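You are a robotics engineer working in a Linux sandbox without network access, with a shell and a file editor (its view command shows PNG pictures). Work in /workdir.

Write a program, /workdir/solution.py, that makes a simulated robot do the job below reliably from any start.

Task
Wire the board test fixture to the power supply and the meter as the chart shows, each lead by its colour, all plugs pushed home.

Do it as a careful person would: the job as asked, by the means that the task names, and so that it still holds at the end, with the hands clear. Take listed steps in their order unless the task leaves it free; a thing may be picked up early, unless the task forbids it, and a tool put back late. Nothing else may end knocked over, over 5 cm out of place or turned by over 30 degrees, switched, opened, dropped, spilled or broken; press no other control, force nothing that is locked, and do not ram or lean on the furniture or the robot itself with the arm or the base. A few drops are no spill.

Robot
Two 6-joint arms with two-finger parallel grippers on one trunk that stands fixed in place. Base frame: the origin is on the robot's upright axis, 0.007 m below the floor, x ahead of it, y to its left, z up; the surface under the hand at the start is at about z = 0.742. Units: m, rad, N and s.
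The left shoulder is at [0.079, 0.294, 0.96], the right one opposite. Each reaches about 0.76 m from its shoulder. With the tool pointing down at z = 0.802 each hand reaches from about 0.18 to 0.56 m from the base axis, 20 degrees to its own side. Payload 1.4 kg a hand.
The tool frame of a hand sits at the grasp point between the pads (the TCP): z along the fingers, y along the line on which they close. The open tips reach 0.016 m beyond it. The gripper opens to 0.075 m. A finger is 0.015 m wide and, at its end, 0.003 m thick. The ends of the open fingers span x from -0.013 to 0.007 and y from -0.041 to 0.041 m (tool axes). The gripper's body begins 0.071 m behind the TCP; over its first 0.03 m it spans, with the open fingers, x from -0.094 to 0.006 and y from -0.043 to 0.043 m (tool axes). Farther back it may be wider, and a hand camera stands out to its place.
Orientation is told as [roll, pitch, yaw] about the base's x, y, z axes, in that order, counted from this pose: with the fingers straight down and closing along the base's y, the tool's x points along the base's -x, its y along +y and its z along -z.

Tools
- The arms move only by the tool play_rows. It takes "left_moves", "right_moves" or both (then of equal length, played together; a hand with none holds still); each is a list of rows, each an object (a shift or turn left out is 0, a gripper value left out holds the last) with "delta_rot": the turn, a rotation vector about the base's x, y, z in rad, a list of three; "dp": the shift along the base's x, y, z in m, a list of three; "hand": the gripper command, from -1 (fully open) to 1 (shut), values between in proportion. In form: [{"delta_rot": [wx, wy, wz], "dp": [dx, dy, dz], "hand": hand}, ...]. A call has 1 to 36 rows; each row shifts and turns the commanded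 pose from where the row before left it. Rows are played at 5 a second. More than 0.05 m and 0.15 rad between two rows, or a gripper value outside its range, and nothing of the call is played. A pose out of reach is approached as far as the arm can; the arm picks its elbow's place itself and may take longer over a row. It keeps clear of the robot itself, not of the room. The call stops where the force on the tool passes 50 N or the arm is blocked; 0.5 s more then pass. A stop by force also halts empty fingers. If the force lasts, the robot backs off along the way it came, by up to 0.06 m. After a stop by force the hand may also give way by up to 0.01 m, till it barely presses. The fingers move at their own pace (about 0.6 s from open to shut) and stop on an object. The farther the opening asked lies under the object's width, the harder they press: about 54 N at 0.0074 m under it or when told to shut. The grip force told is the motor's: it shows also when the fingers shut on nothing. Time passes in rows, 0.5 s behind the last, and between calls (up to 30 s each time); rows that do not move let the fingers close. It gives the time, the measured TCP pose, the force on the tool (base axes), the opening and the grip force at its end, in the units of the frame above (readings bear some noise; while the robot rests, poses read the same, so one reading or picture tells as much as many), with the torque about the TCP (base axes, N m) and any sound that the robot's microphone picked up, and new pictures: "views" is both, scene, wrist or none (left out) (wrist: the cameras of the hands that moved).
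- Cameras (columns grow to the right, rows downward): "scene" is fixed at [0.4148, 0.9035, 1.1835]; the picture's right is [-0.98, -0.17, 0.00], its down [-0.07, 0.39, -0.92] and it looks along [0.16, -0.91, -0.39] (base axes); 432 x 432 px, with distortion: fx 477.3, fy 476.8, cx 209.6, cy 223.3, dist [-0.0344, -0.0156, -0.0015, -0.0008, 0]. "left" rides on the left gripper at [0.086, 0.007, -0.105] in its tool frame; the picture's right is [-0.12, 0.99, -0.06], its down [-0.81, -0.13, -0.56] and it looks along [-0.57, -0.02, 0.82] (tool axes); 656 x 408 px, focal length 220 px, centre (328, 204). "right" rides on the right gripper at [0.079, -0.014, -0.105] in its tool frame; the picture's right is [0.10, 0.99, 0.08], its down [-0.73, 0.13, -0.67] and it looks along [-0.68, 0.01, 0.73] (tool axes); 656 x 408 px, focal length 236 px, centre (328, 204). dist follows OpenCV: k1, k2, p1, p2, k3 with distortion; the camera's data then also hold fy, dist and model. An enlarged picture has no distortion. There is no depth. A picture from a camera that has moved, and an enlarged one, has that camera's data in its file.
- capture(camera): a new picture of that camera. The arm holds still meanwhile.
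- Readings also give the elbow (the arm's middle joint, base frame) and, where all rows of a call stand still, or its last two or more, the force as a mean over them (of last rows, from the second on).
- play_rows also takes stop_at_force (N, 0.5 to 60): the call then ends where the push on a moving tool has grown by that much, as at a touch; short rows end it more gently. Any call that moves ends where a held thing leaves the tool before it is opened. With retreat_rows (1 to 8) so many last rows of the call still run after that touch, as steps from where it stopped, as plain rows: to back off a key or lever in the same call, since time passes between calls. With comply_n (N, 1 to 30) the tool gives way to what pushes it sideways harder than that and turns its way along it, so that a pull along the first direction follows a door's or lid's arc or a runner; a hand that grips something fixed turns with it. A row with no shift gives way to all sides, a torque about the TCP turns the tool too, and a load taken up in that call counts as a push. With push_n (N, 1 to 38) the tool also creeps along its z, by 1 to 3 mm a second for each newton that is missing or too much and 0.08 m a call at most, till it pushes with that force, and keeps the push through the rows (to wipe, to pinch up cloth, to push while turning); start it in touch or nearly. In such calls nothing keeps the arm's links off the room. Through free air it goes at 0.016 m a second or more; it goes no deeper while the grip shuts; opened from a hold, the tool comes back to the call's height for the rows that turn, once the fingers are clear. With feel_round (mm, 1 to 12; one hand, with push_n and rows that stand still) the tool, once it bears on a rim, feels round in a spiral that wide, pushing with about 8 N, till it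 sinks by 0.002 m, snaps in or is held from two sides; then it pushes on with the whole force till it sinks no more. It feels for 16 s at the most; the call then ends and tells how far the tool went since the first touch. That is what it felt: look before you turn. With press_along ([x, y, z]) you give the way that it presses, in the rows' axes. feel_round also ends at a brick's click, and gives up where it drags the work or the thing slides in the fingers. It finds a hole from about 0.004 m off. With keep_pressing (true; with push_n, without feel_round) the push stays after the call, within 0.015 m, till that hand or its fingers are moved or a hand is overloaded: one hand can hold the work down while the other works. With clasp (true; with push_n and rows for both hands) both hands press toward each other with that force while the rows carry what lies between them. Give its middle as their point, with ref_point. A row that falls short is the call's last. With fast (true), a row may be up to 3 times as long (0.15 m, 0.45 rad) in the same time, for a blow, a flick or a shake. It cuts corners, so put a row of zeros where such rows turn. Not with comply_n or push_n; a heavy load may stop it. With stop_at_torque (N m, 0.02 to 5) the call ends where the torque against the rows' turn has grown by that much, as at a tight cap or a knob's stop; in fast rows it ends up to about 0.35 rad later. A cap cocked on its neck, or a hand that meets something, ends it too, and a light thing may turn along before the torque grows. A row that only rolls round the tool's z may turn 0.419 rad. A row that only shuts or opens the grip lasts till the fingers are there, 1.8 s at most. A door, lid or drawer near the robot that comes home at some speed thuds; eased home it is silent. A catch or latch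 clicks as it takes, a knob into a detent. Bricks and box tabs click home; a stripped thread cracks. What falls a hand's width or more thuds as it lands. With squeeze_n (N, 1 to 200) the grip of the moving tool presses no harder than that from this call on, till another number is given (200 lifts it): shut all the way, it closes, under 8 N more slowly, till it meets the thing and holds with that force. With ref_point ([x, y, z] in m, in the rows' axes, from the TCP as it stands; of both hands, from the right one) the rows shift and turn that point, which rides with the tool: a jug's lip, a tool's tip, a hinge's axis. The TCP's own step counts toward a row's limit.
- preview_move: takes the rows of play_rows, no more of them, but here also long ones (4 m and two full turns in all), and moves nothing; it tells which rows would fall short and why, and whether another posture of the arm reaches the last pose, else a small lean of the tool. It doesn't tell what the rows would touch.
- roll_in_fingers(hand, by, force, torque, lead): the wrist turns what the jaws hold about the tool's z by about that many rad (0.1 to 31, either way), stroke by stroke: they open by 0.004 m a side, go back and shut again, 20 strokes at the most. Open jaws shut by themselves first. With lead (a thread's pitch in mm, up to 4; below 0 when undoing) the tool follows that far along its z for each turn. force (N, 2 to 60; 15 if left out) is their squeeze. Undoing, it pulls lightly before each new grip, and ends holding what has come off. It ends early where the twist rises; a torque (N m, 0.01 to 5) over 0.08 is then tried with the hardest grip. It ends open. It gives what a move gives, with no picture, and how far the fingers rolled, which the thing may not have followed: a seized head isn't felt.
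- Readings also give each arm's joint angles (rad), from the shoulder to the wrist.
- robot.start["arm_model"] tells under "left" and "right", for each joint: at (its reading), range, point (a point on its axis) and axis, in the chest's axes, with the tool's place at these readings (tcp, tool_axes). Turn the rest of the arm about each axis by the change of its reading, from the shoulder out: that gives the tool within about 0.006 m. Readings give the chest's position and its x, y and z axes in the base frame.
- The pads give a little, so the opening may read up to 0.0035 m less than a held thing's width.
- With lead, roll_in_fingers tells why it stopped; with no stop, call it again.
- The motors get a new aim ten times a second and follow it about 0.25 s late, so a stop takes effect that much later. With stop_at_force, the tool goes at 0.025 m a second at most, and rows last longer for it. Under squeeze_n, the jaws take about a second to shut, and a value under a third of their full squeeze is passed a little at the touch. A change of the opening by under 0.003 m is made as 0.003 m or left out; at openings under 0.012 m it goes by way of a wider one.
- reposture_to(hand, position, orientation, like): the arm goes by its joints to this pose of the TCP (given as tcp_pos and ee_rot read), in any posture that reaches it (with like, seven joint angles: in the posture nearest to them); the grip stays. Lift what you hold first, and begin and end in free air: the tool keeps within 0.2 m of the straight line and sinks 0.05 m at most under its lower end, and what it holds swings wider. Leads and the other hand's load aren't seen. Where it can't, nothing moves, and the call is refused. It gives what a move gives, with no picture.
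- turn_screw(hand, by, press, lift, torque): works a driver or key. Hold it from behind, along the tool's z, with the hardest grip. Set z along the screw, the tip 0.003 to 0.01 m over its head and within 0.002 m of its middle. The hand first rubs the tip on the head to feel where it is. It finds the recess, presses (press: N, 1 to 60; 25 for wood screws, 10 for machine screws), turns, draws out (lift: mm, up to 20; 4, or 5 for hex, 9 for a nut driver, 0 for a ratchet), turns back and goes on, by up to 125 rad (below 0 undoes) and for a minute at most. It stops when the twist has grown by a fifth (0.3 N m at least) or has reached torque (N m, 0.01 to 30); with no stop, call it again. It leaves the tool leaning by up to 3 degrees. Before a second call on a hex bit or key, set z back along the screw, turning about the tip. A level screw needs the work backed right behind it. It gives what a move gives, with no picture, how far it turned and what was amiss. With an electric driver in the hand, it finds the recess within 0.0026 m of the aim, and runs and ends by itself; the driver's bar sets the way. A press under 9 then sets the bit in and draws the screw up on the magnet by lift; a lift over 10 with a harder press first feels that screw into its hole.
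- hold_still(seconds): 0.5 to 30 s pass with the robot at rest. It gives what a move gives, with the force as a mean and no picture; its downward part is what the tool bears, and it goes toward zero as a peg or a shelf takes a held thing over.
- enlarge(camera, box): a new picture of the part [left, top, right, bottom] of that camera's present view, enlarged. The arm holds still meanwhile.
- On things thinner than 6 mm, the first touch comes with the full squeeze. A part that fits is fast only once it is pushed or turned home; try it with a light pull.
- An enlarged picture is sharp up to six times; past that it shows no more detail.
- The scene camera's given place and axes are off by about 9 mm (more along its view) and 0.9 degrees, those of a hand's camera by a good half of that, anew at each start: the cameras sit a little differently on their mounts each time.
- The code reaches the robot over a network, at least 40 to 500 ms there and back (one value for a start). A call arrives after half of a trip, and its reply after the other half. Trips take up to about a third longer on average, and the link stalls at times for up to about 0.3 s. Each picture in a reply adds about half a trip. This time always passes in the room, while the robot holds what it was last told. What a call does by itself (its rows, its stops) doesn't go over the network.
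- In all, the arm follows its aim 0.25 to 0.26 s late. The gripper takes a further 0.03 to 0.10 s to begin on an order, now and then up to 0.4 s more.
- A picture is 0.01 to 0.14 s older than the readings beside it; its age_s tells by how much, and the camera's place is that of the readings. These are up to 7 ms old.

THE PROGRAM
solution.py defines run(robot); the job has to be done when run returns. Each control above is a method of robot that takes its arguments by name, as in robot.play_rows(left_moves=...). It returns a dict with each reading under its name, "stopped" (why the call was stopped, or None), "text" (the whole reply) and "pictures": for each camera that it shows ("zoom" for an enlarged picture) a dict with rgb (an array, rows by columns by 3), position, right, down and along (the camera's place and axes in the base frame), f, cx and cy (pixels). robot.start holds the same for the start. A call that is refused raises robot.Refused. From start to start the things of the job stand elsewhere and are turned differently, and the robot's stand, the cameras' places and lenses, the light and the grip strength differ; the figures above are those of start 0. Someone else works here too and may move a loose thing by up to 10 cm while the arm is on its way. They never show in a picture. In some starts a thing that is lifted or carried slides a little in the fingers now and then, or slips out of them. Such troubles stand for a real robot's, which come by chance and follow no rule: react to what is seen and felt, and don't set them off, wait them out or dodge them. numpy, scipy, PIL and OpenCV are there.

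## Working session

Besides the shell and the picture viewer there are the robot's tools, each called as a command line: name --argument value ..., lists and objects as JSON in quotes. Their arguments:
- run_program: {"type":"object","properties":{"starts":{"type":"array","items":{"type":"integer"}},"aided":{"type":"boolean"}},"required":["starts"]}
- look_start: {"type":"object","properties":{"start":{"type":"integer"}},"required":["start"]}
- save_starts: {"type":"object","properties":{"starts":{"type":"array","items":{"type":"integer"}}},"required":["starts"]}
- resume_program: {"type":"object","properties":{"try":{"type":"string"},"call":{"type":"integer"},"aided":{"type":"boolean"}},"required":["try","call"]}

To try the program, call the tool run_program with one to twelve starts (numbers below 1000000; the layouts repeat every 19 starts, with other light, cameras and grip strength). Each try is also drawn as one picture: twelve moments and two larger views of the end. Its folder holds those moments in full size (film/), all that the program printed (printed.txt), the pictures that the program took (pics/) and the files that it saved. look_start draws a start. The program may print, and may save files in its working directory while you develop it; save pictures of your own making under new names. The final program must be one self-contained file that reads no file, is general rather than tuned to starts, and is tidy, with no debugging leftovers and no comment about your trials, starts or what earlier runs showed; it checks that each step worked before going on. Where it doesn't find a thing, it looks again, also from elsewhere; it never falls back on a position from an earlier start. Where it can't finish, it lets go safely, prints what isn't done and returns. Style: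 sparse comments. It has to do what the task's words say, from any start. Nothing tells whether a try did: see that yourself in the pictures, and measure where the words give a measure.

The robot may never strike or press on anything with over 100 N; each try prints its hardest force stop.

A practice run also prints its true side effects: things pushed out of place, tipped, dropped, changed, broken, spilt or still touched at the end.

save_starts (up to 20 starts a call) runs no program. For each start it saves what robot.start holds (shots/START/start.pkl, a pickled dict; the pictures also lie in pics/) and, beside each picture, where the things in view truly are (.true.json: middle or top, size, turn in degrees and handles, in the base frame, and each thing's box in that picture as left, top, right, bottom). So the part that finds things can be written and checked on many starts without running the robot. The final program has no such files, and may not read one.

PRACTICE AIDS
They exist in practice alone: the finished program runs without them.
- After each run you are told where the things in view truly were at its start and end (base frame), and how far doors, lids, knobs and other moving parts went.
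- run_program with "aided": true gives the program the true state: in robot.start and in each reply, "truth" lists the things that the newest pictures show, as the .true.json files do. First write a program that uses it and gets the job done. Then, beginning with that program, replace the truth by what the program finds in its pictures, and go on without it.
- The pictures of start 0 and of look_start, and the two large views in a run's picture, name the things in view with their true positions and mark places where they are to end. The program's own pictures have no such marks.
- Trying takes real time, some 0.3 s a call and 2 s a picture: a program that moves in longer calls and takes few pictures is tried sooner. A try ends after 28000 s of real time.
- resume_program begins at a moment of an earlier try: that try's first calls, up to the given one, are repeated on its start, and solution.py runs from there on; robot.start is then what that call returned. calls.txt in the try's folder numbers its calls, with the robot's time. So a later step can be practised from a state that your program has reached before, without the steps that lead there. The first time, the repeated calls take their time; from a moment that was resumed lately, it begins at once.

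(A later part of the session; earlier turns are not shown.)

```bash
cd /workdir && cat src/40_arm.py src/45_plug.py src/50_bench.py
```

```text
# ---------------------------------------------------------------- arms

UPPER_ARM, FOREARM, WRIST, ELBOW_BEND = 0.264, 0.25227, 0.074, 0.2403
WRIST_TO_TCP = np.array([0.044, 0.0, 0.1663])
STIFFNESS = np.array([80, 80, 80, 10, 10, 10])
# What may be wrong with the readings: joint zeros, sag under gravity, camera mount, shoulder mount.
ERROR_MEAN = np.r_[0, 0, 5, 25, 0, 0, 0.8, 0, 12, 14, [0] * 6, 10, 0, 0, 0, -15, 0] * 1e-3
ERROR_SPREAD = np.r_[15, 15, 15, 35, 35, 35, 1, 2, 4, 4, 4, 4, 4, 6, 6, 6, 12, 12, 10, 15, 15, 8] * 1e-3


class Arm:
    """One arm's kinematics: as its motors tell it, and as calibrated by its camera."""

    def __init__(self, side, start):
        self.side = side
        self.sign = 1 if side == "right" else -1
        model = start["arm_model"][side]
        self.limits = np.delete(model["range"], 2, axis=0)
        self.shoulder = np.r_[model["point"][0][:2], round(start["chest position"][2], 3)]
        self.errors = ERROR_MEAN.copy()
        self.update(start)
        self.aim = self.read
        self.plug = self.hold = self.end = None
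        self.lens = View(start["pictures"][side])
        self.mount = inverse(self.read) @ self.lens.read

    def update(self, reply):
        R = Rotation.from_euler("xyz", reply[self.side + "_ee_rot"]).as_matrix() @ DOWN
        self.read = pose(R, reply[self.side + "_tcp_pos"])
        self.q = self.joints(self.read)
        self.opening = reply[self.side + "_gripper_width"]
        self.force = np.array(reply.get(self.side + "_mean force", reply[self.side + "_wrist_force"]))

    def chain(self, q):
        """Shoulder, elbow, wrist joint and wrist centre, and the tool's pose, for any array of postures."""
        q = np.moveaxis(np.asarray(q, float), -1, 0)
        pitches = np.stack([q[1], q[1] + q[2] - ELBOW_BEND, q[1] + q[2] + q[3]], axis=-1)
        out = turns(2, self.sign * q[0])
        links = np.sin(pitches)[..., None] * out[..., None, :, 0] + np.cos(pitches)[..., None] * UP
        links = np.concatenate([0.02 * out[..., None, :, 0], links * [[UPPER_ARM], [FOREARM], [WRIST]]], axis=-2)
        points = self.shoulder + np.cumsum(links, axis=-2)
        T = np.zeros(q.shape[1:] + (4, 4))
        T[..., :3, :3] = (out @ turns(1, pitches[..., 2]) @ turns(0, self.sign * (q[4] - np.pi / 2))
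                          @ turns(2, self.sign * q[5]))
        T[..., :3, 3] = points[..., 3, :] + T[..., :3, :3] @ WRIST_TO_TCP
        T[..., 3, 3] = 1
        return points, T

    def joints(self, T):
        """The posture for any array of poses as read; NaN where out of reach."""
        w = T[..., :3, 3] - T[..., :3, :3] @ WRIST_TO_TCP - self.shoulder
        swing = np.arctan2(w[..., 1], w[..., 0])
        M = turns(2, -swing) @ T[..., :3, :3]
        pitch = np.arctan2(M[..., 0, 2], M[..., 2, 2]) % (2 * np.pi)
        r = np.hypot(w[..., 0], w[..., 1]) - 0.02 - WRIST * np.sin(pitch)
        z = w[..., 2] - WRIST * np.cos(pitch)
        k = (r * r + z * z - UPPER_ARM ** 2 - FOREARM ** 2) / (2 * UPPER_ARM * FOREARM)
        bend = np.arccos(np.where(abs(k) < 1, k, np.nan))
        lift = np.arctan2(r, z) - np.arctan2(FOREARM * np.sin(bend), UPPER_ARM + FOREARM * k)
        return np.stack([self.sign * swing, lift, bend + ELBOW_BEND, pitch - lift - bend - ELBOW_BEND,
                         np.pi / 2 - self.sign * np.arcsin(np.clip(M[..., 1, 2], -1, 1)),
                         self.sign * np.arctan2(M[..., 1, 0], M[..., 1, 1])], axis=-1)

    def ease(self, q):
        """How far postures are from a joint's limit or a stretched elbow, in rad."""
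        room = np.minimum(q - self.limits[:, 0], self.limits[:, 1] - q).min(axis=-1)
        return np.nan_to_num(np.minimum(room, q[..., 2] - ELBOW_BEND - 0.3), nan=-1)

    def true_tool(self, q, errors=None):
        e = self.errors if errors is None else errors
        q = np.asarray(q, float)
        pitch, side = q[..., 1] + q[..., 2] + q[..., 3], q[..., 4] - np.pi / 2
        wrist = (0.94 + 0.62 * np.cos(side)) * np.sin(pitch)
        elbow = wrist + 5.4 * np.sin(q[..., 1] + q[..., 2] - ELBOW_BEND)
        loads = np.stack([elbow + 8.8 * np.sin(q[..., 1]), elbow, wrist, 0.62 * np.sin(side) * np.cos(pitch)], axis=-1)
        q = q + e[:6]
        q[..., 1:5] += e[6:10] * loads
        middle = np.array([0.3, 0.0, 0.8])
        return nudged(pose(p=middle), e[16:22]) @ pose(p=-middle) @ self.chain(q)[1]

    def true_mount(self, errors=None):
        return nudged(self.mount, (self.errors if errors is None else errors)[10:16])

    def true_camera(self, q, errors=None):
        return self.true_tool(q, errors) @ self.true_mount(errors)

    def solve(self, T):
        """The postures that truly put the tool at these poses."""
        read = T
        for _ in range(4):
            read = read @ np.linalg.inv(self.true_tool(np.nan_to_num(self.joints(read)))) @ T
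        q = self.joints(read)
        miss = abs(self.true_tool(np.nan_to_num(q)) - T).max(axis=(-1, -2))
        return np.where(miss[..., None] < 0.002, q, np.nan)

    @property
    def tool(self):
        return self.true_tool(self.q)

    @property
    def load(self):
        return carried(self.hold, self.plug.balls) if self.plug else np.zeros((0, 4))

    def hand(self, opening, fine=False):
        """Balls that fill the hand, in the tool's frame: camera, stalk, palm and fingers."""
        camera = apply(self.mount, [0, 0, -0.02])
        finger = FINGER_BALLS[fine] + [0, opening / 2, 0, 0]
        stalk = strung(camera, np.array([-0.044, 0, camera[2]]), (0.2, 0.35, 0.5, 0.65), 6 * MM)
        return np.vstack([np.r_[camera, 19 * MM], stalk, PALM, finger, finger * [1, -1, 1, 1]])

    def links(self, q):
        """Balls that fill the upper arm, the forearm and the wrist."""
        shoulder, elbow, wrist, centre = np.moveaxis(self.chain(q)[0], -2, 0)
        motor = centre + np.cross(rz(self.sign * q[..., 0])[..., 1], unit(wrist - centre))
        return np.concatenate([strung(shoulder, elbow, (0.45, 0.63, 0.81, 1.0), 0.045),
                               strung(elbow, wrist, (0.2, 0.4, 0.6, 0.8, 1.0), 0.042),
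                               strung(centre, motor, (0.045, 0.07), 0.037)], axis=-2)

    def leeway(self, q):
        """How far the robot's controller, which goes by the motors, takes the hand to be from the body."""
        hand = self.hand(0.025)
        balls = carried(self.chain(q)[1], np.vstack([hand, strung(hand[0, :3], PALM[13, :3], (0.3, 0.6), 9 * MM)]))
        return (BODY.distance(balls[..., :3]) - np.maximum(balls[..., 3] * 0.75 + 15 * MM, balls[..., 3] + 8 * MM)).min(axis=-1)

    def winding(self, q, point):
        """How far the joints' aims must lead a posture for a point of the tool to press down with one newton."""
        heights = apply(self.chain(q + np.eye(7, 6) * 1e-4)[1], point)[:, 2]
        return (heights[6] - heights[:6]) / 1e-4 / STIFFNESS

    def balls(self, q=None, opening=None, fine=False):
        q = self.q if q is None else q
        hand = self.hand(self.opening if opening is None else opening, fine)
        return np.concatenate([carried(self.true_tool(q), hand), self.links(q)], axis=-2)
# ---------------------------------------------------------------- plugs

# Thickness, width and length of the body and of the metal, in mm at scale 1.
PLUGS = {"banana": (10.4, 10.4, 26.5, 3.6, 3.6, 13.3), "USB": (8.75, 15.45, 26.8, 4.3, 11.4, 8.45),
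         "CHARGE": (7.8, 12.6, 26.8, 2.6, 8.0, 6.1)}
# How far apart the ends of a lead may be held.
LEAD = 0.33
BULK = np.array(list(itertools.product((-0.3, 0, 0.3), (-0.3, 0, 0.3), np.linspace(-0.9, -0.1, 12))))
MIDDLE = -13 * MM * UP
# The passes of a fit: how far it looks in mm, and the scatter and the blur in mm of each round of tries.
SEARCH = ((9, ((1.3, 0.8), (1.0, 0.6), (0.6, 0.5), (0.3, 0.3))), (6, ((1.0, 0.4), (0.4, 0.4), (0.15, 0.2))), (2, ()), (2, ()))
ROUND = unit(np.array([d for d in itertools.product(range(-2, 3), repeat=3) if np.abs(d).max() == 2]))


def rounded(low, high, radius):
    corners = np.array(list(itertools.product(*zip(np.add(low, radius), np.subtract(high, radius)))))
    return (corners[:, None] + radius * ROUND).reshape(-1, 3)


def ring(radius, z):
    return rz(np.arange(24) * 15 * DEG)[..., 0] * radius + z * UP


class Plug:
    """One end of a lead. Its frame lies in the body's front face: z toward the tip, y along the width."""

    def __init__(self, colour, socket, scale):
        self.colour, self.socket = colour, socket
        self.kind = socket[1] if socket[1] in PLUGS else "banana"
        t, w, long, metal_t, metal_w, metal = np.array(PLUGS[self.kind]) * MM * scale
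        self.size, self.metal = np.array([t, w, long]), metal
        if self.kind == "banana":
            tip = np.vstack([ring(metal_w / 2, 0), ring(metal_w / 2, metal - 2 * MM), ring(metal_w / 5, metal)])
        else:
            tip = rounded((-metal_t / 2, -metal_w / 2, -MM), (metal_t / 2, metal_w / 2, metal), 0.8 * MM)
        self.parts = [rounded((-t / 2, -w / 2, -long), (t / 2, w / 2, 0), 1.8 * MM),
                      np.vstack([ring(3.25 * MM, -long), ring(2.35 * MM, -long * 1.32)]), tip]
        self.balls = np.array([(0, 0, z, w / 2) for z in np.linspace(-long - 5 * MM, metal - 4 * MM, 5)])
        self.T = self.mate = self.grips = None
        self.tether = LEAD
        self.seen = self.standing = self.home = False

    def __str__(self):
        return f"{self.colour} lead to {self.socket[0]} {self.socket[1]}"

    def slack(self, T):
        """How much farther than these poses the plug may go from the lead's other end."""
        return self.tether - length(T[..., :3, 3] - self.mate.T[:3, 3])

    def purity(self, view, T):
        """The share of the body that the view shows in one colour."""
        points = apply(T, BULK * self.size)
        colours = view.sample(view.project(points[view.sees(points)] if view.sees(points).any() else points)[None])[0]
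        d = colours - np.median(colours, axis=0)
        return np.mean((length(d - d.mean(axis=1, keepdims=True)) < 0.3) & (abs(d.mean(axis=1)) < 0.45))

    def outline(self, view, T):
        """Visible points of the outline in the plug's frame, their outward normals in the picture, and their parts."""
        points, normals, hulls = [], [], []
        for part in self.parts:
            uv = view.project(apply(T, part))
            order = cv2.convexHull(np.float32(uv), returnPoints=False)[:, 0]
            order = np.r_[order, order[0]]
            sides = np.diff(uv[order], axis=0)
            way = np.r_[0, np.cumsum(length(sides) + 1e-9)]
            marks = np.arange(0, way[-1], 0.6 * MM * view.f / length(T[:3, 3] - view.eye))[:300]
            outward = unit(sides[:, ::-1] * [1, -1])
            points.append(np.array([np.interp(marks, way, x) for x in part[order].T]).T)
            normals.append(outward[np.searchsorted(way, marks, "right") - 1])
            hulls.append((outward, (outward * uv[order[:-1]]).sum(axis=1)))
        parts = np.repeat(range(3), [len(p) for p in points])
        points, normals = np.vstack(points), np.vstack(normals)
        world = apply(T, points)
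        keep = view.shows(world, 3) & ~screened(view.eye, world, view.balls) & (points[:, 2] > self.parts[1][-1, 2] + 0.1 * MM)
        for i, (outward, offset) in enumerate(hulls):
            keep &= (parts == i) | ((view.project(world) @ outward.T - offset).max(axis=1) > 1.5)
        return points[keep], normals[keep], parts[keep]

    def edges(self, view, T, offsets):
        """For each point of the outline: how well the picture shows an edge at each offset, and how the point moves."""
        points, normals, parts = self.outline(view, T)
        if (parts < 2).sum() < 8:
            return np.zeros((0, len(offsets))), np.zeros((0, 8)), parts[:0]
        gain = view.f / ((T[:3, 3] - view.eye) @ view.T[:3, 2])
        uv = view.project(apply(T, points))
        span = max(1.2, 0.22 * MM * gain)
        inner, outer = (view.sample(uv[:, None] + normals[:, None] * (offsets * gain + d)[:, None]) for d in (-span, span))
        own = np.median(view.sample((uv - normals * 2.5 * MM * gain)[None, parts < 2])[0], axis=0)

        def unlike(a, b, shade):
            d = a - b
            mean = d.mean(axis=-1)
            return np.hypot(length(d - mean[..., None]), shade * mean)

        step = unlike(inner, outer, 0.7)
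        near, far = unlike(inner, own, 0.25), unlike(outer, own, 0.25)
        plastic = (np.maximum(far - near, 0) + 0.25 * step) / (1 + (near / 0.5) ** 2)
        strength = np.where(parts[:, None] < 2, plastic, 0.8 * step)
        crest = cv2.dilate(strength, np.ones((1, 2 * int(2 * span / gain / (offsets[1] - offsets[0])) + 1)))
        score = (strength / (crest + 1e-6)) ** 3 * crest ** 2 / (crest ** 2 + 0.07 ** 2)
        moves = [((view.project(apply(T @ nudged(pose(), d), points)) - uv) * normals).sum(axis=1) for d in np.eye(6) * 1e-5]
        return score, np.c_[np.transpose(moves) / (1e-5 * gain), normals], parts

    def fit(self, views, prior, spread, plays=None):
        """The pose that best explains the views, and the share of each part's outline that they show there.

        spread is how far the prior may be off, in the plug's axes; plays is how far each view may be off.
        """
        plays = np.repeat(plays or [0.05 * MM] * len(views), 2)
        spread = np.r_[spread, plays]
        random, z = np.random.default_rng(0), np.zeros(len(spread))
        pitch = 0.1 * MM
        for reach, rounds in SEARCH:
            reach = reach * MM + abs(z[6:] * plays).max() * 1.5
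            offsets = np.arange(-reach, reach, pitch)
            T = prior @ nudged(pose(), (z * spread)[:6])
            scores, moves, parts = zip(*(self.edges(view, T, offsets) for view in views))
            J = np.c_[np.vstack(moves)[:, :6], block_diag(*(m[:, 6:] for m in moves))] * spread
            score, parts = np.vstack(scores), np.concatenate(parts)
            if not len(parts):
                return prior, np.zeros(3)
            zero, rows = J[:, :6] @ z[:6], np.arange(len(J))

            def columns(z):
                return np.clip(np.int32((z @ J.T - zero + reach) / pitch + 0.5), 0, len(offsets) - 1)

            for scatter, width in rounds:
                wide = cv2.GaussianBlur(score, (0, 1), width * MM / pitch) * width / 0.25
                free = random.random((3000, len(z))) < np.linspace(0, 1, 3000)[:, None]
                tries = z + free * random.normal(0, scatter, free.shape)
                z = tries[np.argmax(wide[rows, columns(tries)].sum(axis=1) - 0.7 * (tries ** 2).sum(axis=1))]
            for width in (0.35 * MM, 0.25 * MM, 0.25 * MM):
                now = J @ z - zero
                best = np.argmax(score * (abs(offsets - now[:, None]) < 2 * width), axis=1)
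                weight = score[rows, best] / (1 + ((offsets[best] - now) / (0.6 * width)) ** 2) / (0.3 * MM) ** 2
                z = np.linalg.solve(J.T * weight @ J + np.eye(len(z)), J.T * weight @ (offsets[best] + zero))
        shown = cv2.dilate(score, np.ones((1, 5)))[rows, columns(z)]
        return prior @ nudged(pose(), (z * spread)[:6]), np.bincount(parts, shown, 3) / (np.bincount(parts, minlength=3) + 2)
# ---------------------------------------------------------------- the bench

class Bench:
    """The table's height, the instruments on it, and the sightings that also calibrate the arms."""

    def __init__(self, arms, space):
        self.arms, self.space = arms, space
        self.chart = Chart()
        self.table = None
        self.z, self.scale = 0.735, 1.015
        self.panels = {name: Panel(name) for name in CASES}
        self.sightings, self.plugs = [], []

    def frame(self, name):
        return self.panels[name].frame(self)

    def placed(self):
        return [panel for panel in self.panels.values() if panel.place is not None]

    def row(self):
        """A frame in the middle of the row of instruments: x along it to the right, y to the back."""
        places = np.array([panel.place[:2] for panel in self.placed()])
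        along = np.linalg.svd(places - places.mean(axis=0))[2][0]
        along *= np.sign(sum(np.cos(heading(along) - panel.place[2]) for panel in self.placed()))
        return pose(rz(heading(along)), np.r_[places.mean(axis=0), self.z])

    def furnish(self):
        """Enter what is known of the bench among the obstacles."""
        for panel in self.placed():
            width, depth, height = panel.size * self.scale
            T = pose(rz(panel.place[2]), np.r_[panel.place[:2], self.z])
            self.space.put(panel.name, T, (-width / 2, -depth / 2, -0.01), (width / 2, depth / 2, height))
            (x0, x1, y0, y1) = np.array(FITTINGS[panel.name]) * MM * self.scale
            self.space.put((panel.name, "fitting"), T, (x0, y0, height - 0.01), (x1, y1, height + 6 * MM))
        for plug in self.plugs:
            self.space.blocks.pop(plug.socket, None)
            if plug.home:
                plug.T = pose(plug.T[:3, :3], self.seat(plug)[:3, 3])
                self.space.put(plug.socket, plug.T, -plug.size * [0.5, 0.5, 1.4], plug.size * [0.5, 0.5, 0])
        if self.chart.place is not None:
            width, height = np.array([0.22, 0.305]) * self.chart.place[3]
            T = self.chart.frame(np.r_[self.chart.place[:3], 1], self.z)
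            self.space.put("chart", T, (-width, -0.02, -0.02), (width, height, 0.006))
            self.space.put("easel", T, (-width, -0.02, -0.17), (width, 0.6 * height, 0))

    def find_table(self, margin):
        """Find where the table's colour ends, and keep the arms from what stands round it."""
        row, dot = self.row(), 4 * MM
        x, y = np.meshgrid(np.arange(-0.8, 0.8, dot), np.arange(-0.45, 0.25, dot))
        points = apply(row, np.dstack([x, y, 0 * x]))
        total, count = np.zeros(x.shape), np.zeros(x.shape)
        for view, _ in self.sightings:
            plane, size = row @ pose(np.eye(3) * dot, (x[0, 0], y[0, 0], 0)), x.shape[::-1]
            rgb, valid = view.flatten(np.log(blur(np.float32(view.rgb), 0.8) + 8), plane, size)
            valid &= (view.flatten(view.unhidden(), plane, size)[0] > 0) & ~self.space.hides(view.eye, points)
            valid &= (unit(view.eye - points)[..., 2] > 0.4)
            sample = valid & (abs(x) < 0.42) & (abs(y) < 0.12)
            if sample.sum() > 500:
                d = rgb - np.median(rgb[sample], axis=0)
                shade = d.mean(axis=2)
                total += valid * np.exp(-(length(d - shade[..., None]) / 0.13) ** 2 - (shade / 1.0) ** 2)
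                count += valid
        likeness = total / np.maximum(count, 1)

        def edge(along, where, low, high):
            bins = np.int32(np.clip((along[where & (count > 0)] - low) / dot + 5, 0, (high - low) / dot + 10))
            n = np.convolve(np.bincount(bins, minlength=11)[1:-1], np.ones(4), "valid")
            level = np.convolve(np.bincount(bins, likeness[where & (count > 0)], 11)[1:-1], np.ones(4), "valid") / (n + 1)
            step = (level[:-4] - level[4:]) * np.minimum(np.minimum(n[:-4], n[4:]) / 150, 1)
            return step.max(), low + np.argmax(step) * dot

        def outline(yaw):
            u, v = x * np.cos(yaw) + y * np.sin(yaw), y * np.cos(yaw) - x * np.sin(yaw)
            sides = [edge(side * u, v > -0.15, 0.38, 0.62) for side in (-1, 1)]
            return np.array(sides + [edge(-v, abs(u) < 0.45, 0.07, 0.4)])

        yaw = max(np.arange(-20, 20, 0.5) * DEG, key=lambda yaw: (outline(yaw)[:, 0] ** 2).sum())
        steps, edges = outline(yaw).T
        self.likeness, self.steps = likeness, steps
        left, right, front = np.where(steps > 0.25, edges, (0.48, 0.48, 0.2))
        T = row @ pose(rz(yaw))
        self.table = inverse(T), np.array([-left, -front]), np.array([right, 0.35])
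        self.space.put("side wall", T, (right - margin, -2, -1), (2, 2, 2))
        self.space.put("back wall", T, (-2, 0.35, -1), (2, 2, 2))
        self.space.put("cabinet", T, (-2, -2, -1), (margin - left - 0.01, 2, 0.112 + margin))

    def inside(self, points):
        """How far points are inside the table's edges."""
        T, low, high = self.table
        p = apply(T, points)[..., :2]
        return np.minimum(p - low, high - p).min(axis=-1)

    def ground(self, points):
        """The height of the table or the instrument under points."""
        z = np.full(np.shape(points)[:-1], self.z)
        for panel in self.placed():
            frame = panel.frame(self)
            z[(abs(apply(np.linalg.inv(frame), points)[..., :2]) < panel.size[:2] / 2).all(axis=-1)] = frame[2, 3]
        return z

    def search(self, view, panel, least=7, share=0.45):
        """Where a view shows a panel, whichever way it is turned; None if it does not."""
        dot = 1.5 * MM
        z = self.z + panel.size[2] * self.scale
        reach = 2.0 * (view.T[2, 3] - z)
        plane = pose(np.eye(3) * dot, np.r_[view.T[:2, 3] - reach, z])
        flat, valid = view.flatten(np.log(view.grey + 20), plane, (int(2 * reach / dot),) * 2)
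        x, y, w, h = cv2.boundingRect(np.uint8(valid))
        if min(w, h) < 150:
            return None
        flat = (blur(flat, 1.0) - blur(flat, 5))[y:y + h, x:x + w]
        flat = flat / np.sqrt(blur(flat ** 2, 8) + 0.01) * valid[y:y + h, x:x + w]
        guesses = []
        for yaw in np.arange(-200, 20, 5) * DEG:
            H = rz(yaw) * self.scale / dot
            H[:, 2] = 70, 70, 1
            model = panel.draw(H, (141, 141))
            scores = cv2.filter2D(flat, -1, blur(model, 1.0) - blur(model, 5), borderType=cv2.BORDER_CONSTANT)
            for _ in range(2):
                _, score, _, at = cv2.minMaxLoc(scores)
                guesses.append((score, np.r_[apply(plane, [at[0] + x, at[1] + y, 0])[:2], yaw]))
                cv2.circle(scores, at, 15, 0, -1)
        guesses = [place for _, place in sorted(guesses, key=lambda guess: -guess[0])[:4]]
        counts = [len(track(view, panel, panel.frame(self, place), 0.012)[0]) for place in guesses]
        return guesses[np.argmax(counts)] if max(counts) >= max(least, share * len(panel.patches)) else None

    def align(self, view, panel, place, point):
        """How clearly a view shows a panel's print round a point, and the place near this one at which it does."""
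        def match(twist):
            frame = panel.frame(self, place + [0, 0, twist])
            centre = apply(frame, point)
            clarity, strength, pixel = register(view, panel, frame, centre, 0.02)
            return strength - abs(twist), clarity, place + np.r_[(view.at_height(pixel, centre[2]) - centre)[:2], twist]

        matches = [match(twist * DEG) for twist in (0, -2, 2)]
        if matches[0][1] < CLEAR or matches[0][0] < max(matches[1][0], matches[2][0]):
            matches += [match(twist * DEG) for twist in (-12, -9, -7, -5, -3.5, -1, 1, 3.5, 5, 7, 9, 12)]
        return max(matches, key=lambda match: match[0])[1:]

    def follow(self, view, panel, point):
        """Take note if the view shows that a panel has moved. False if it does not show the panel."""
        clarity, place = self.align(view, panel, panel.place, point)
        if clarity < CLEAR:
            place = self.search(view, panel, 4, 0.25)
            if place is not None:
                clarity, place = self.align(view, panel, place, point)
        if clarity >= CLEAR and length((place - panel.place) * [1, 1, 0.15]) > 4.5 * MM:
            panel.place = place
            self.furnish()
        return clarity >= CLEAR

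    def loops(self):
        """Balls round the arches that the leads make over their sockets."""
        return np.reshape([np.r_[plug.T[:3, 3] + 0.04 * UP, 0.048] for plug in self.plugs if plug.home], (-1, 4))

    def seat(self, plug):
        """The plug's pose when it is home."""
        panel = self.panels[plug.socket[0]]
        return pose(rz(panel.place[2]) @ DOWN, apply(panel.frame(self), panel.sockets[plug.socket[1]]))

    def sight(self, view, slack):
        """The print of every placed panel that the view shows, as name: (points, pixels)."""
        seen = {panel.name: track(view, panel, panel.frame(self), slack) for panel in self.placed()}
        return {name: match for name, match in seen.items() if len(match[0]) >= 5}

    def points_of(self, seen, frames):
        return np.vstack([apply(frames[name], points) for name, (points, _) in seen.items()])

    def whitener(self, view, points):
        """Weights for a view's pixel errors that allow for the play in the arm's joints."""
        at = view.project(points)
        play = [nudged(view.T, d) for d in np.diag(np.repeat([0.4 * MM, 0.0015], 3))]
        play += [view.T @ inverse(view.arm.true_camera(view.q)) @ view.arm.true_camera(view.q + d)
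                 for d in np.diag([0.003, 0, 0, 0.002, 0.002, 0.003])]
        J = np.array([(view.project(points, T) - at).ravel() for T in play])
        return np.linalg.inv(np.linalg.cholesky(J.T @ J + np.eye(at.size) * 0.15 ** 2 * view.f / 240))

    def adjust(self):
        """Fit the arms' errors, the table's height, the scale and the instruments' places to all sightings."""
        panels = self.placed()
        sightings = [(view, seen) for view, seen in self.sightings if seen]
        frames = {panel.name: panel.frame(self) for panel in panels}
        weights = [self.whitener(view, self.points_of(seen, frames)) for view, seen in sightings]
        pixels = [np.vstack([uv for _, uv in seen.values()]) for _, seen in sightings]
        postures = np.array([view.q for view, _ in sightings])
        places = np.ravel([panel.place for panel in panels])
        mean = np.r_[ERROR_MEAN, ERROR_MEAN, 0.735, 1.015, places]
        spread = np.r_[ERROR_SPREAD, ERROR_SPREAD, 0.015, 0.03, [0.05, 0.05, 0.2] * len(panels)]

        def misfits(z):
            x = mean + z * spread
            self.z, self.scale = x[44:46]
            for i, arm in enumerate(self.arms):
                arm.errors = x[22 * i:22 * i + 22]
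            for i, panel in enumerate(panels):
                panel.place = x[46 + 3 * i:49 + 3 * i]
                frames[panel.name] = panel.frame(self)
            cameras = {arm: arm.true_camera(postures) for arm in self.arms}
            return [weights[i] @ (view.project(self.points_of(seen, frames), cameras[view.arm][i]) - pixels[i]).ravel()
                    for i, (view, seen) in enumerate(sightings)]

        def errors(z):
            return np.concatenate([e / (1 + np.mean(e ** 2) / 3) ** 0.3 for e in misfits(z)] + [z])

        now = np.r_[self.arms[0].errors, self.arms[1].errors, self.z, self.scale, places]
        left = misfits(least_squares(errors, (now - mean) / spread, max_nfev=12, ftol=1e-4).x)
        for view, _ in self.sightings:
            view.T = view.arm.true_camera(view.q)
        return np.array([np.sqrt(np.mean(e ** 2)) for e in left])
```

```bash
cd /workdir && cat src/60_rig.py src/70_survey.py src/75_find.py
```

```text
# ---------------------------------------------------------------- the robot

ROOM = 18 * MM
IDLE = 16 * MM
# The joints stick within about this much of their aim.
STICTION = np.array([5.5, 14, -11, 8, -5.5, 8]) * 1e-3


class Trouble(Exception):
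    """A step did not work."""


class Rig:
    """Moves and pictures, with the commanded poses kept track of."""

    def __init__(self, robot):
        self.robot = robot
        self.arms = [Arm(side, robot.start) for side in ("left", "right")]
        self.space = Space(0.85)
        self.bench = Bench(self.arms, self.space)
        self.reply = robot.start
        self.random = np.random.default_rng(0)

    def other(self, arm):
        return self.arms[arm is self.arms[0]]

    def obstacles(self, arm):
        return np.vstack([self.other(arm).balls(), self.bench.loops()])

    def take(self, reply):
        self.reply = reply
        for arm in self.arms:
            arm.update(reply)

    def play(self, arm, path, grip=None):
        """Run an arm through a list of postures."""
        self.heard, aims = "", [arm.aim]
        for T in arm.chain(np.array(path))[1]:
            last, step = aims[-1], gap(aims[-1], T)
            count = int(max(length(step[:3]) / 0.049, length(step[3:]) / 0.149)) + 1
            aims += [nudged(last, step * (i + 1) / count) for i in range(count)]
        steps = np.round([gap(a, b) for a, b in zip(aims, aims[1:])], 7)
        for first in range(0, len(steps), 36):
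            rows = [{"dp": step[:3].tolist(), "delta_rot": step[3:].tolist()} for step in steps[first:first + 36]]
            if grip is not None:
                rows[0]["hand"] = float(np.clip(1 - 2 * grip / 0.075, -1, 1))
            self.take(self.robot.play_rows(**{arm.side + "_moves": rows}))
            self.heard += " ".join(re.findall(r"^heard.*", self.reply["text"], re.MULTILINE))
            short = re.search(r"\(row (\d+):.*short by ([\d.]+) m", self.reply["text"])
            if self.reply["stopped"]:
                arm.aim = arm.read
                raise Trouble(f"the {arm.side} arm was stopped")
            if short:
                i = first + int(short[1]) - 1
                arm.aim = nudged(aims[i], steps[i] * max(0, 1 - (float(short[2]) + MM) / (length(steps[i, :3]) + MM)))
                raise Trouble(f"the {arm.side} arm fell short")
            arm.aim = aims[first + len(rows)]

    def steps(self, arm, postures, pace=1.0):
        """Rows through the postures from the commanded one, eased in and out."""
        knots = np.array([arm.joints(arm.aim)] + list(postures))
        if not np.isfinite(knots).all():
            raise Trouble(f"out of the {arm.side} arm's reach")
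        fine = np.vstack([np.linspace(a, b, 12, endpoint=False) for a, b in zip(knots, knots[1:])] + [knots[-1:]])
        T = arm.chain(fine)[1]
        shift = length(np.diff(T[:, :3, 3], axis=0))
        twist = np.linalg.norm(np.diff(T[:, :3, :3], axis=0), axis=(1, 2)) / np.sqrt(2)
        swing = abs(np.diff(fine, axis=0)).max(axis=1)
        way = np.r_[0, np.cumsum(np.max([shift / 0.042, twist / 0.135, swing / 0.2], axis=0) / pace + 1e-9)]
        count = int(np.ceil(way[-1])) + (way[-1] > 0.5)
        speeds = np.ones(count)
        speeds[[0, -1]] = 0.5
        marks = np.cumsum(speeds) / speeds.sum() * way[-1]
        return list(np.array([np.interp(marks, way, joint) for joint in fine.T]).T)

    def grip(self, arm, opening):
        self.play(arm, [arm.joints(arm.aim)] * 3, opening)

    def room(self, arm, q, opening=None, load=None, others=None):
        """How far postures keep an arm and its load from the surroundings, from itself and from other balls."""
        balls = arm.balls(q, opening)
        room = np.minimum(apart(balls[..., :1, :], balls[..., -11:-2, :]) + 9 * MM, arm.leeway(q) + 12 * MM)
        if load is not None:
            balls = np.concatenate([balls, carried(arm.true_tool(q), load)], axis=-2)
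        room = np.minimum(room, self.space.clearance(balls))
        return room if others is None else np.minimum(room, apart(balls, others))

    def fits(self, arm, q, opening):
        """Whether a posture leaves the fingertips just free and the rest of the arm some room."""
        balls = arm.balls(q, opening, fine=True)
        balls[:, 3] += np.clip(0.15 * (length(balls[:, :3] - arm.true_tool(q)[:3, 3]) - 0.03), -1.5 * MM, 7 * MM)
        return self.space.clearance(balls) > 0 and apart(balls[:1], balls[-11:-2]) > -12 * MM and arm.leeway(q) > 5 * MM

    def route(self, arm, goal, careful=True):
        """Postures that lead clear of everything to the goal, or None. A careful route also spares the leads."""
        start, other = arm.joints(arm.aim), self.other(arm)
        others = np.vstack([other.balls(), carried(other.tool, other.load)])
        ends = np.array([start, goal])

        def margins(q):
            hand = carried(arm.true_tool(q), np.vstack([arm.hand(arm.opening), arm.load]))
            return np.c_[self.room(arm, q, None, arm.load, others), ROOM + careful * apart(hand, self.bench.loops())]

        tight = margins(ends)

        def clear(q):
            need = np.minimum((tight + 0.08 * length(q[:, None] - ends)[..., None]).min(axis=1), ROOM) - 2 * MM
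            good = (arm.ease(q) > min(0.04, arm.ease(ends).min() - 0.001)) & (margins(q) > need).all(axis=1)
            if arm.plug and (careful or arm.plug.mate.home):
                slack = arm.plug.slack(arm.true_tool(np.vstack([ends, q])) @ arm.hold)
                good &= slack[2:] > min(0, slack[:2].min()) - 0.01
            return good

        def free(a, b):
            return clear(np.linspace(a, b, int(4 + 22 * abs(a - b).max()))).all()

        def cost(*knots):
            tcp = arm.chain(np.vstack([np.linspace(a, b, 6) for a, b in zip(knots, knots[1:])]))[1][:, :3, 3]
            return length(np.diff(tcp, axis=0)).sum() + 0.1 * length(np.diff(knots, axis=0)).sum()

        if free(start, goal):
            return [goal]
        outward, inward = [start], [goal]
        for spread in (0.12, 0.2, 0.3, 0.45, 0.6, 0.3, 0.45, 0.6):
            shares = np.clip(self.random.uniform(-0.2, 1.2, (50, 1)), 0, 1)
            vias = start + shares * (goal - start) + self.random.normal(0, spread, (50, 6))
            for via in sorted(vias[clear(vias)], key=lambda via: cost(start, via, goal)):
                first, second = free(start, via), free(via, goal)
                if first and second:
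                    return [via, goal]
                outward += [via] * int(first)
                inward += [via] * int(second)
            pairs = itertools.product(outward[-20:], inward[-20:])
            for a, b in sorted(pairs, key=lambda pair: cost(start, *pair, goal))[:200:5]:
                if free(a, b):
                    return [a, b, goal]
        return None

    def travel(self, arm, goal, grip=None, way=None):
        for tries_left in (2, 1, 0):
            way = way or (np.isfinite(goal).all() and (self.route(arm, goal) or self.route(arm, goal, careful=False)))
            if not way:
                raise Trouble(f"no clear way for the {arm.side} arm")
            try:
                return self.play(arm, self.steps(arm, way, 0.7 if arm.plug else 1.0), grip)
            except Trouble:
                if self.reply["stopped"] or not tries_left:
                    raise
                way = None

    def line(self, arm, T, pace):
        """Rows that take the tool straight to a pose."""
        start = arm.true_tool(arm.joints(arm.aim))
        path = arm.solve(np.array([nudged(start, gap(start, T) * share) for share in (0.25, 0.5, 0.75, 1)]))
        if arm.ease(path).min() < 0.02:
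            raise Trouble(f"out of the {arm.side} arm's reach")
        return self.steps(arm, path, pace)

    def glide(self, arm, T, shake=1.3, pace=0.15, grip=None):
        """Go straight to a pose, trembling so that the joints' friction does not hold the arm off its way."""
        rows = self.line(arm, T, pace)
        sizes = np.r_[np.ones(len(rows)), np.linspace(shake, 0.8, int(3.5 * shake)), 0]
        rows += rows[-1:] * (len(sizes) - len(rows))
        self.play(arm, rows + np.outer(sizes * (-1) ** np.arange(len(rows)), STICTION), grip)
        if shake >= 2:
            arm.aim = nudged(arm.aim, 0.7 * gap(arm.aim, arm.read))

    def settle(self, arm, T, point, tolerance):
        """Glide to a pose until a point of the tool is there. Returns the offset that makes up for a lead's pull."""
        offset = np.zeros(3)
        for _ in range(5):
            self.glide(arm, shifted(T, offset))
            miss = apply(T, point) - apply(arm.tool, point)
            if length(miss * [1, 1, 0.4]) < tolerance:
                break
            offset = np.clip(offset + 0.6 * miss, -6 * MM, 6 * MM)
        return offset

    def withdraw(self, arm, distance=0.05):
        """Draw a hand up and back, as far as there is room."""
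        tool = arm.tool
        ways = np.array([UP, unit(UP - tool[:3, 2]), -tool[:3, 2]])
        poses = shifted(tool, np.vstack([ways * distance * share for share in (1, 0.6, 0.3)]))
        q = arm.solve(poses)
        others = self.other(arm).balls()
        need = min(self.room(arm, arm.q, others=others), 8 * MM)
        good = (arm.ease(q) > 0.03) & (self.room(arm, np.nan_to_num(q), others=others) > need)
        if good.any():
            self.glide(arm, poses[np.argmax(good)], 0, 0.25)

    def make_way(self, arm, balls, margin=0.04):
        """Take an arm out of the way of these balls, unless it is already."""
        if apart(arm.balls(), balls) > margin:
            return
        swing, reach, rise, tilt = np.array(list(itertools.product(
            np.arange(-1.0, 1.01, 0.25), (0.19, 0.24), (-0.01, 0.05, 0.12), (0.0, 0.6)))).T
        q = arm.joints(pose(attitude(swing, tilt), arm.shoulder + rz(swing)[..., 0] * (reach + 0.12 * tilt)[:, None]
                            + np.outer(rise + 0.1 * tilt, UP)))
        q = q[arm.ease(q) > 0.1]
        q = q[self.room(arm, q, others=self.obstacles(arm)) > ROOM]
        if len(q):
            gain = np.minimum(apart(arm.balls(q), balls), margin + 0.04) - 0.01 * length(q - arm.q)
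            self.travel(arm, q[np.argmax(gain)])

    def face(self, arm, points, distance, liking, share=1.0):
        """Go where the camera sees that share of the points; liking rates directions to the eye and postures."""
        points = np.reshape(points, (-1, 3))
        target, count, draw = points.mean(axis=0), 12000, self.random.uniform
        R = attitude(heading(target - arm.shoulder) + draw(-2.3, 2.3, count), draw(-0.6, 1.4, count), draw(-0.9, 0.9, count))
        pixels = np.c_[draw((0.3, 0.2), (0.7, 0.45), (count, 2)) * arm.lens.size, np.ones(count)]
        mount, opening = arm.true_mount(), arm.opening if arm.plug else IDLE
        offsets = apply(mount, unit(pixels @ np.linalg.inv(arm.lens.K).T) * draw(*distance, (count, 1)))
        q = arm.joints(pose(R, target - (R @ offsets[..., None])[..., 0]))
        q = q[arm.ease(q) > 0.1]
        cameras = arm.true_tool(q) @ mount
        x = apply(inverse(cameras), points) @ arm.lens.K.T
        uv = x[..., :2] / np.maximum(x[..., 2:], 1e-4)
        framed = ((uv > 6) & (uv < arm.lens.size - 6)).all(axis=2)
        columns, rows = np.moveaxis(np.int32(uv * framed[..., None]), -1, 0)
        arm.lens.T, arm.lens.balls = mount, arm.hand(opening, fine=True)
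        framed = (framed * arm.lens.unhidden()[rows, columns]).mean(axis=1) >= share
        q, eyes = q[framed], cameras[framed, :3, 3]
        order = np.argsort(0.03 * length(q - arm.q) - liking(unit(eyes - target), q))[:600]
        others, tries = self.obstacles(arm), 4
        for batch in np.array_split(order, len(order) // 40 + 1):
            for i in batch[self.room(arm, q[batch], others=others) > ROOM + 5 * MM] if len(batch) else ():
                balls = np.vstack([arm.links(q[i]), self.other(arm).balls(fine=True)])
                if (screened(eyes[i], points, balls) | self.space.hides(eyes[i], points)).mean() <= 1 - share:
                    way = self.route(arm, q[i])
                    if way:
                        self.travel(arm, q[i], None if arm.plug else IDLE, way)
                        return True
                    tries -= 1
                    if not tries:
                        return False
        return False

    def look(self, arm, at=None, zoom=1.0):
        """A picture from an arm's camera, enlarged about a point if one is given."""
        if at is None:
            picture = self.robot.capture(camera=arm.side)["pictures"][arm.side]
        else:
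            half = arm.lens.size / np.clip(zoom, 1.1, 6) / 2
            middle = np.clip(arm.lens.project(at, arm.true_camera(arm.q)), half, arm.lens.size - half)
            box = [int(round(edge)) for edge in np.r_[middle - half, middle + half]]
            picture = self.robot.enlarge(camera=arm.side, box=box)["pictures"]["zoom"]
        view = View(picture)
        view.arm = arm
        view.q = arm.joints(view.read @ inverse(arm.mount))
        view.T = arm.true_camera(view.q)
        view.balls = np.vstack([arm.balls(view.q, fine=True), self.other(arm).balls(fine=True)])
        return view
# ---------------------------------------------------------------- getting to know the bench

def look_round(rig):
    """Find the three instruments."""
    bench = rig.bench

    def take_in(view):
        for panel in bench.panels.values():
            if panel.place is None:
                panel.place = bench.search(view, panel)
        bench.sightings.append((view, bench.sight(view, 0.045)))
        if bench.sightings[-1][1]:
            bench.adjust()

    for y, yaw, tilt in ((0.3, 12, 10), (0.12, -12, 8)):
        for arm in rig.arms:
            goal = arm.joints(pose(attitude(-arm.sign * yaw * DEG, tilt * DEG), (0.3, -arm.sign * y, 0.98)))
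            rig.travel(arm, goal, IDLE)
            take_in(rig.look(arm))
    order = list(bench.panels.values())
    for attempt in range(12):
        missing = [panel for panel in order if panel.place is None]
        if not missing:
            return
        spot = rig.random.uniform((0.25, -0.35), (0.55, 0.35))
        if attempt % 3 < 2 and bench.placed():
            known = bench.placed()[attempt % len(bench.placed())]
            spot = known.place[:2] + rz(known.place[2])[:2, 0] * 0.18 * (order.index(missing[0]) - order.index(known))
        spot, above = np.r_[spot, bench.z + 0.07], unit(UP + rig.random.normal(0, 0.1 * min(attempt, 4), 3))
        for arm in sorted(rig.arms, key=lambda arm: length(arm.shoulder - spot)):
            if rig.face(arm, spot, (0.24, 0.36), lambda directions, q: directions @ above):
                take_in(rig.look(arm))
                break
    raise Trouble("could not find all three instruments")


def read_chart(rig):
    bench, chart = rig.bench, rig.bench.chart
    row = bench.row()

    def unread():
        """The chart's frame, and points at the sockets whose lines are still to be read."""
        guess = np.r_[apply(row, [0, 0.2, 0])[:2], heading(row[:3, 0]), 1]
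        frame = chart.frame(guess if chart.place is None else chart.place, bench.z)
        ends = [(x * k, y, 25) for socket, (x, y) in TERMINALS.items() if socket not in chart.lines for k in (0.8, 2.6)]
        return frame, apply(frame, np.reshape(ends, (-1, 3)) * MM)

    def worth(view):
        points = unread()[1]
        sharp = length(points - view.eye) / view.f < 3.2 * MM
        return (view.shows(points) & sharp & ~screened(view.eye, points, view.balls)).sum()

    views = [view for view, _ in bench.sightings]
    for attempt in range(16):
        frame, points = unread()
        view = max(views, key=worth, default=None)
        if view and worth(view) >= (8 if chart.place is None else 2):
            views.remove(view)
        else:
            points = points[:8] if attempt % 4 > 1 else points
            arm = sorted(rig.arms, key=lambda arm: length(arm.shoulder - points.mean(axis=0)))[attempt % 2]
            facing = unit(frame[:3, 2] + rig.random.normal(0, 0.03 * attempt, 3))
            if not rig.face(arm, points, (0.3, 0.75), lambda directions, q: directions @ facing):
                continue
            middle = apply(frame, [0, 0.13, 0])
            view = rig.look(arm, middle, length(middle - arm.tool[:3, 3]) / 0.3)
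        if chart.locate(view, bench.z, row[:2, 3], heading(row[:3, 0])):
            chart.read(view, bench.z)
            bench.furnish()
        if len(chart.lines) == len(TERMINALS):
            return chart.wiring()
    raise Trouble("could not read the chart")


def calibrate(rig, arm, count):
    """Look at the instruments from postures that differ as much as they can."""
    bench = rig.bench
    panels = sorted(bench.placed(), key=lambda panel: length(panel.place[:2] - arm.shoulder[:2]))
    rig.make_way(rig.other(arm), np.array([np.r_[panel.place[:2], 0.92, 0.1] for panel in panels[:2]]), 0.1)
    for i in range(count):
        taken = np.array([view.q for view, seen in bench.sightings if view.arm is arm and seen] + [arm.q])

        def liking(directions, q):
            return length((q[:, None] - taken) * [1.5, 1, 1, 1, 1.5, 0.7]).min(axis=1) - 10 * (directions[:, 2] < 0.6)

        panel = panels[i % 2]
        corners = apply(panel.frame(bench), panel.size * [[0.4, 0.4, 0], [-0.4, 0.4, 0], [0.4, -0.4, 0], [-0.4, -0.4, 0]])
        if rig.face(arm, corners + 8 * MM * UP, (0.19, 0.3), liking):
            view = rig.look(arm)
            bench.sightings.append((view, bench.sight(view, 0.025)))
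        if i in (2, count - 1):
            bench.adjust()
            bench.furnish()


def survey(rig):
    """Map the bench and calibrate the arms. Returns the wiring that the chart shows."""
    bench, space = rig.bench, rig.space
    for side in (-1, 0, 1):
        space.put(("unseen", side), pose(rz(side * np.pi / 2)), (0.55 - 0.07 * abs(side), -1, 0), (1, 1, 2))
    look_round(rig)
    wiring = read_chart(rig)
    for side in (-1, 0, 1):
        del space.blocks["unseen", side]
    bench.find_table(0.03)
    space.floor = bench.z + 0.07
    for arm in rig.arms:
        calibrate(rig, arm, 8)
    bench.find_table(0.003)
    space.floor = bench.z
    return wiring
# ---------------------------------------------------------------- finding plugs

def spreads(shift, twist):
    """A pose's uncertainty from mm and degrees."""
    return np.r_[np.ones(3) * shift * MM, np.ones(3) * twist * DEG]


def close_up(rig, arm, T):
    middle = apply(T, [0, 0, -0.01])
    return rig.look(arm, middle, length(middle - arm.true_camera(arm.q)[:3, 3]) / 0.045)


def colour_maps(bench, view, centre, reach, dot):
    """The table round a point from above: its points, where it lies open to the view, and each lead's colour on it."""
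    steps = np.arange(-reach, reach, dot)
    points = np.dstack(np.meshgrid(centre[0] + steps, centre[1] + steps, bench.z + 4 * MM))
    plane, size = pose(np.eye(3) * dot, points[0, 0]), (len(steps),) * 2
    rgb, valid = view.flatten(blur(view.rgb, 0.6), plane, size)
    hidden, body = (cv2.resize(np.float32(space.hides(view.eye, points[1::3, 1::3])), size) > 0.3 for space in (bench.space, BODY))
    robot = body | (view.flatten(view.unhidden(), plane, size)[0] == 0)
    valid &= (blur(np.float32(robot), 5 * MM / dot) < 0.05) & (bench.inside(points) > -0.025)
    bare = valid & ~hidden & (bench.inside(points) > 0)
    usual = np.median(rgb[bare] if bare.sum() > 100 else rgb.reshape(-1, 3), axis=0)
    table = cv2.medianBlur(np.uint8(np.where(bare[..., None], rgb, usual)), 2 * int(0.03 / dot) + 1)
    r, g, b = np.moveaxis(np.log((np.float32(rgb) + 8) / (np.float32(table) + 8)), -1, 0)

    def ramp(x, low, high):
        return np.clip((x - low) / (high - low), 0, 1) * valid

    return points, bare, {
        "red": ramp(r - g, 0.2, 0.5),
        "yellow": ramp(g - b, 0.15, 0.45) * ramp(g - r, -0.35, -0.2),
        "white": ramp(b - r, 0.08, 0.25) * ramp(b, 0.15, 0.5) * (rgb[..., 2] < 1.4 * rgb[..., 0]),
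        "black": ramp(b - r, 0.08, 0.28) * ramp(-r, 0.25, 0.6),
    }


def likely_plugs(bench, view, centre, colour):
    """Scores and poses of what looks like a plug of that colour in the view."""
    points, bare, maps = colour_maps(bench, view, centre, 0.3, 1.5 * MM)
    x, y = np.meshgrid(*[np.arange(-21, 22) * 1.5] * 2)
    angles, scores = np.arange(0, 360, 10) * DEG, []
    for angle in angles:
        u, v = x * np.cos(angle) + y * np.sin(angle), abs(y * np.cos(angle) - x * np.sin(angle))
        zones = ((1.0, (abs(u) < 13) & (v < 5)), (0.25, (abs(u + 20) < 6) & (v < 1.5)),
                 (-0.5, (abs(u) < 13) & (abs(v - 11) < 2)), (-0.4, (abs(u + 20) < 4) & (abs(v - 6.5) < 2)),
                 (-0.15, (abs(u - 18) < 3) & (v < 6)), (-0.3, (abs(u - 27) < 3) & (v < 6)))
        scores.append(cv2.filter2D(maps[colour], -1, sum(weight * zone / zone.sum() for weight, zone in zones)))
    best = np.max(scores, axis=0) * (unit(view.eye - points)[..., 2] > 0.4) - 0.25 * ~bare
    found = []
    while best.max() > 0.5 and len(found) < 8:
        column, row = cv2.minMaxLoc(best)[3]
        angle = angles[np.argmax([score[row, column] for score in scores])]
        ray = points[row, column] + np.outer(np.arange(0, 0.15, MM), unit(view.eye - points[row, column]))
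        place = ray[np.flatnonzero(ray[:, 2] < bench.ground(ray) + 5 * MM)[-1]]
        found.append((best.max(), lying(place, angle)))
        cv2.circle(best, (column, row), 6, 0, -1)
    return found


def lying(middle, yaw):
    """The pose of a plug that lies flat."""
    return pose(rz(yaw) @ ry(np.pi / 2) @ rz(np.pi), middle) @ pose(p=-MIDDLE)


def turned(T, R):
    """A plug's pose, turned about the middle of its body."""
    return T @ pose(R, MIDDLE) @ pose(p=-MIDDLE)


def credit(shown):
    return shown @ [0.65, 0.2, 0.15]


def exposed(views, T):
    """How much of a plug the robot leaves in sight in the best of the views; 1 is enough."""
    return min(1, 0.2 + max(view.sees(apply(T, np.outer(np.linspace(-0.035, 0.01, 10), UP))).mean() for view in views))


def best_fit(views, guesses, spread, plays=None):
    """The plug, pose and credit that come out best from guesses of plug, pose and handicap."""
    fits = []
    for plug, guess, handicap in guesses:
        T, shown = plug.fit(views, guess, spread, plays)
        fits.append((plug, T, credit(shown) - handicap, guess, shown))
    best = max(fits, key=lambda fit: fit[2])
    note("best", best[0], views, best[3], best[1], best[4])
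    return best[:3]


def recognise(rig, arm, plug, guess):
    """Look closely and from two sides at what may be the plug. If it is, note its pose and return the views."""
    ends = [plug] if plug.kind == plug.mate.kind or plug.mate.home else [plug, plug.mate]
    rolls = (0, 45) if plug.kind == "banana" else (0, 45, 90, -45)
    spread = spreads(np.array([2, 3, 3]), np.array([8, 6, 12]))
    views = [close_up(rig, arm, guess)]
    end, T, score = best_fit(views, [(end, turned(guess, rx(flip) @ rz(roll * DEG)), 0.05 * bool(roll))
                                     for end in ends for flip in (0, np.pi) for roll in rolls], spread)
    if 0.3 < score < 0.62:
        end, T, score = best_fit(views, [(end, turned(T, ry(pitch * DEG) @ rx(flip) @ rz(roll * DEG)), 0.03 * bool(pitch))
                                         for pitch in range(-60, 61, 30) for flip in (0, np.pi) for roll in rolls], 1.5 * spread)
    if score * exposed(views, T) < 0.45:
        return None
    first = unit(views[0].eye - T[:3, 3])
    points = apply(T, np.outer([-0.035, -0.02, -0.005, 0.01], UP)) + 4 * MM * UP
    if rig.face(arm, points, (0.19, 0.28), lambda directions, q: 0.4 * directions[:, 2] - abs(directions @ first - 0.75), 0.75):
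        views.append(close_up(rig, arm, T))
        guesses = [(end, turned(T, rz(roll * DEG)), 0.02 * bool(roll)) for end in ends for roll in rolls]
        guesses += [(end, shifted(T, first * rise), 0.03) for rise in (-0.01, 0.01, 0.02, 0.03)]
        end, T, score = best_fit(views, guesses, spread, [1.5 * MM] * 2)
    if score * exposed(views, T) < 0.5 or any(other.home and length((other.T - T)[:3, 3]) < 8 * MM for other in rig.bench.plugs):
        return None
    end.T = T
    return views if end is plug else None


def glimpse(rig, plug):
    """Where the first pictures of the bench seem to show a plug of this one's lead."""
    bench, row = rig.bench, rig.bench.row()
    found = [guess for view, _ in bench.sightings[:4] for x in (-0.27, 0.27)
             for guess in likely_plugs(bench, view, apply(row, [x, 0, 0]), plug.colour)]
    return max(found, key=lambda guess: guess[0], default=(0, row))[1]


def find(rig, plug):
    """Search the table for a plug, outward from where it was last. Notes its pose and returns close views of it."""
    bench = rig.bench
    cells = apply(bench.row(), [(x, y, 0) for x in np.arange(-0.6, 0.6, 0.03) for y in np.arange(-0.3, 0.27, 0.03)])
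    cells[:, 2] = bench.ground(cells) + 0.01
    cells = cells[(bench.inside(cells) > 0) & (rig.space.distance(cells) > 3 * MM)]
    searched, start, refuted = np.zeros(len(cells)), plug.T[:3, 3], []
    for attempt in range(14):
        i = np.argmin(length(cells - start) + 0.35 * searched)
        centre, again = cells[i], searched[i] >= 1
        patch = cells[length(cells - centre) < 0.11]
        slant = unit(UP + rig.random.normal(0, 0.4, 3) * again)
        searched += 0.4 * (length(cells - centre) < 0.06)
        for arm in sorted(rig.arms, key=lambda arm: length(arm.shoulder - centre)):
            rig.make_way(rig.other(arm), np.array([np.r_[centre + 0.15 * UP, 0.12]]))
            if rig.face(arm, patch, (0.27, 0.42), lambda directions, q: directions @ slant - 0.05 * abs(q[:, 5]), 0.85):
                break
        view = rig.look(arm, patch.mean(axis=0), length(centre - arm.true_camera(arm.q)[:3, 3]) / 0.22)
        searched += view.sees(cells) & ~rig.space.hides(view.eye, cells) & (length(cells - centre) < 0.28)
        for panel in bench.placed():
            if view.sees(apply(panel.frame(bench), np.pad(panel.patches.reshape(-1, 2), ((0, 0), (0, 1))))).mean() > 0.7:
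                bench.follow(view, panel)
        guesses = [(score + credit(plug.fit([view], T, spreads(3, 6))[1]) * exposed([view], T), T)
                   for score, T in likely_plugs(bench, view, centre, plug.colour)]
        for score, T in sorted(guesses, key=lambda guess: -guess[0])[:4]:
            if score > (1.0 if again else 1.35) and sum(length(apply(T, MIDDLE) - place) < 7 * MM for place in refuted) <= again:
                refuted.append(apply(T, MIDDLE))
                if length(arm.q - view.q) > 0.05:
                    rig.travel(arm, view.q)
                views = recognise(rig, arm, plug, T)
                if views:
                    return views
    raise Trouble("could not find the plug")
```

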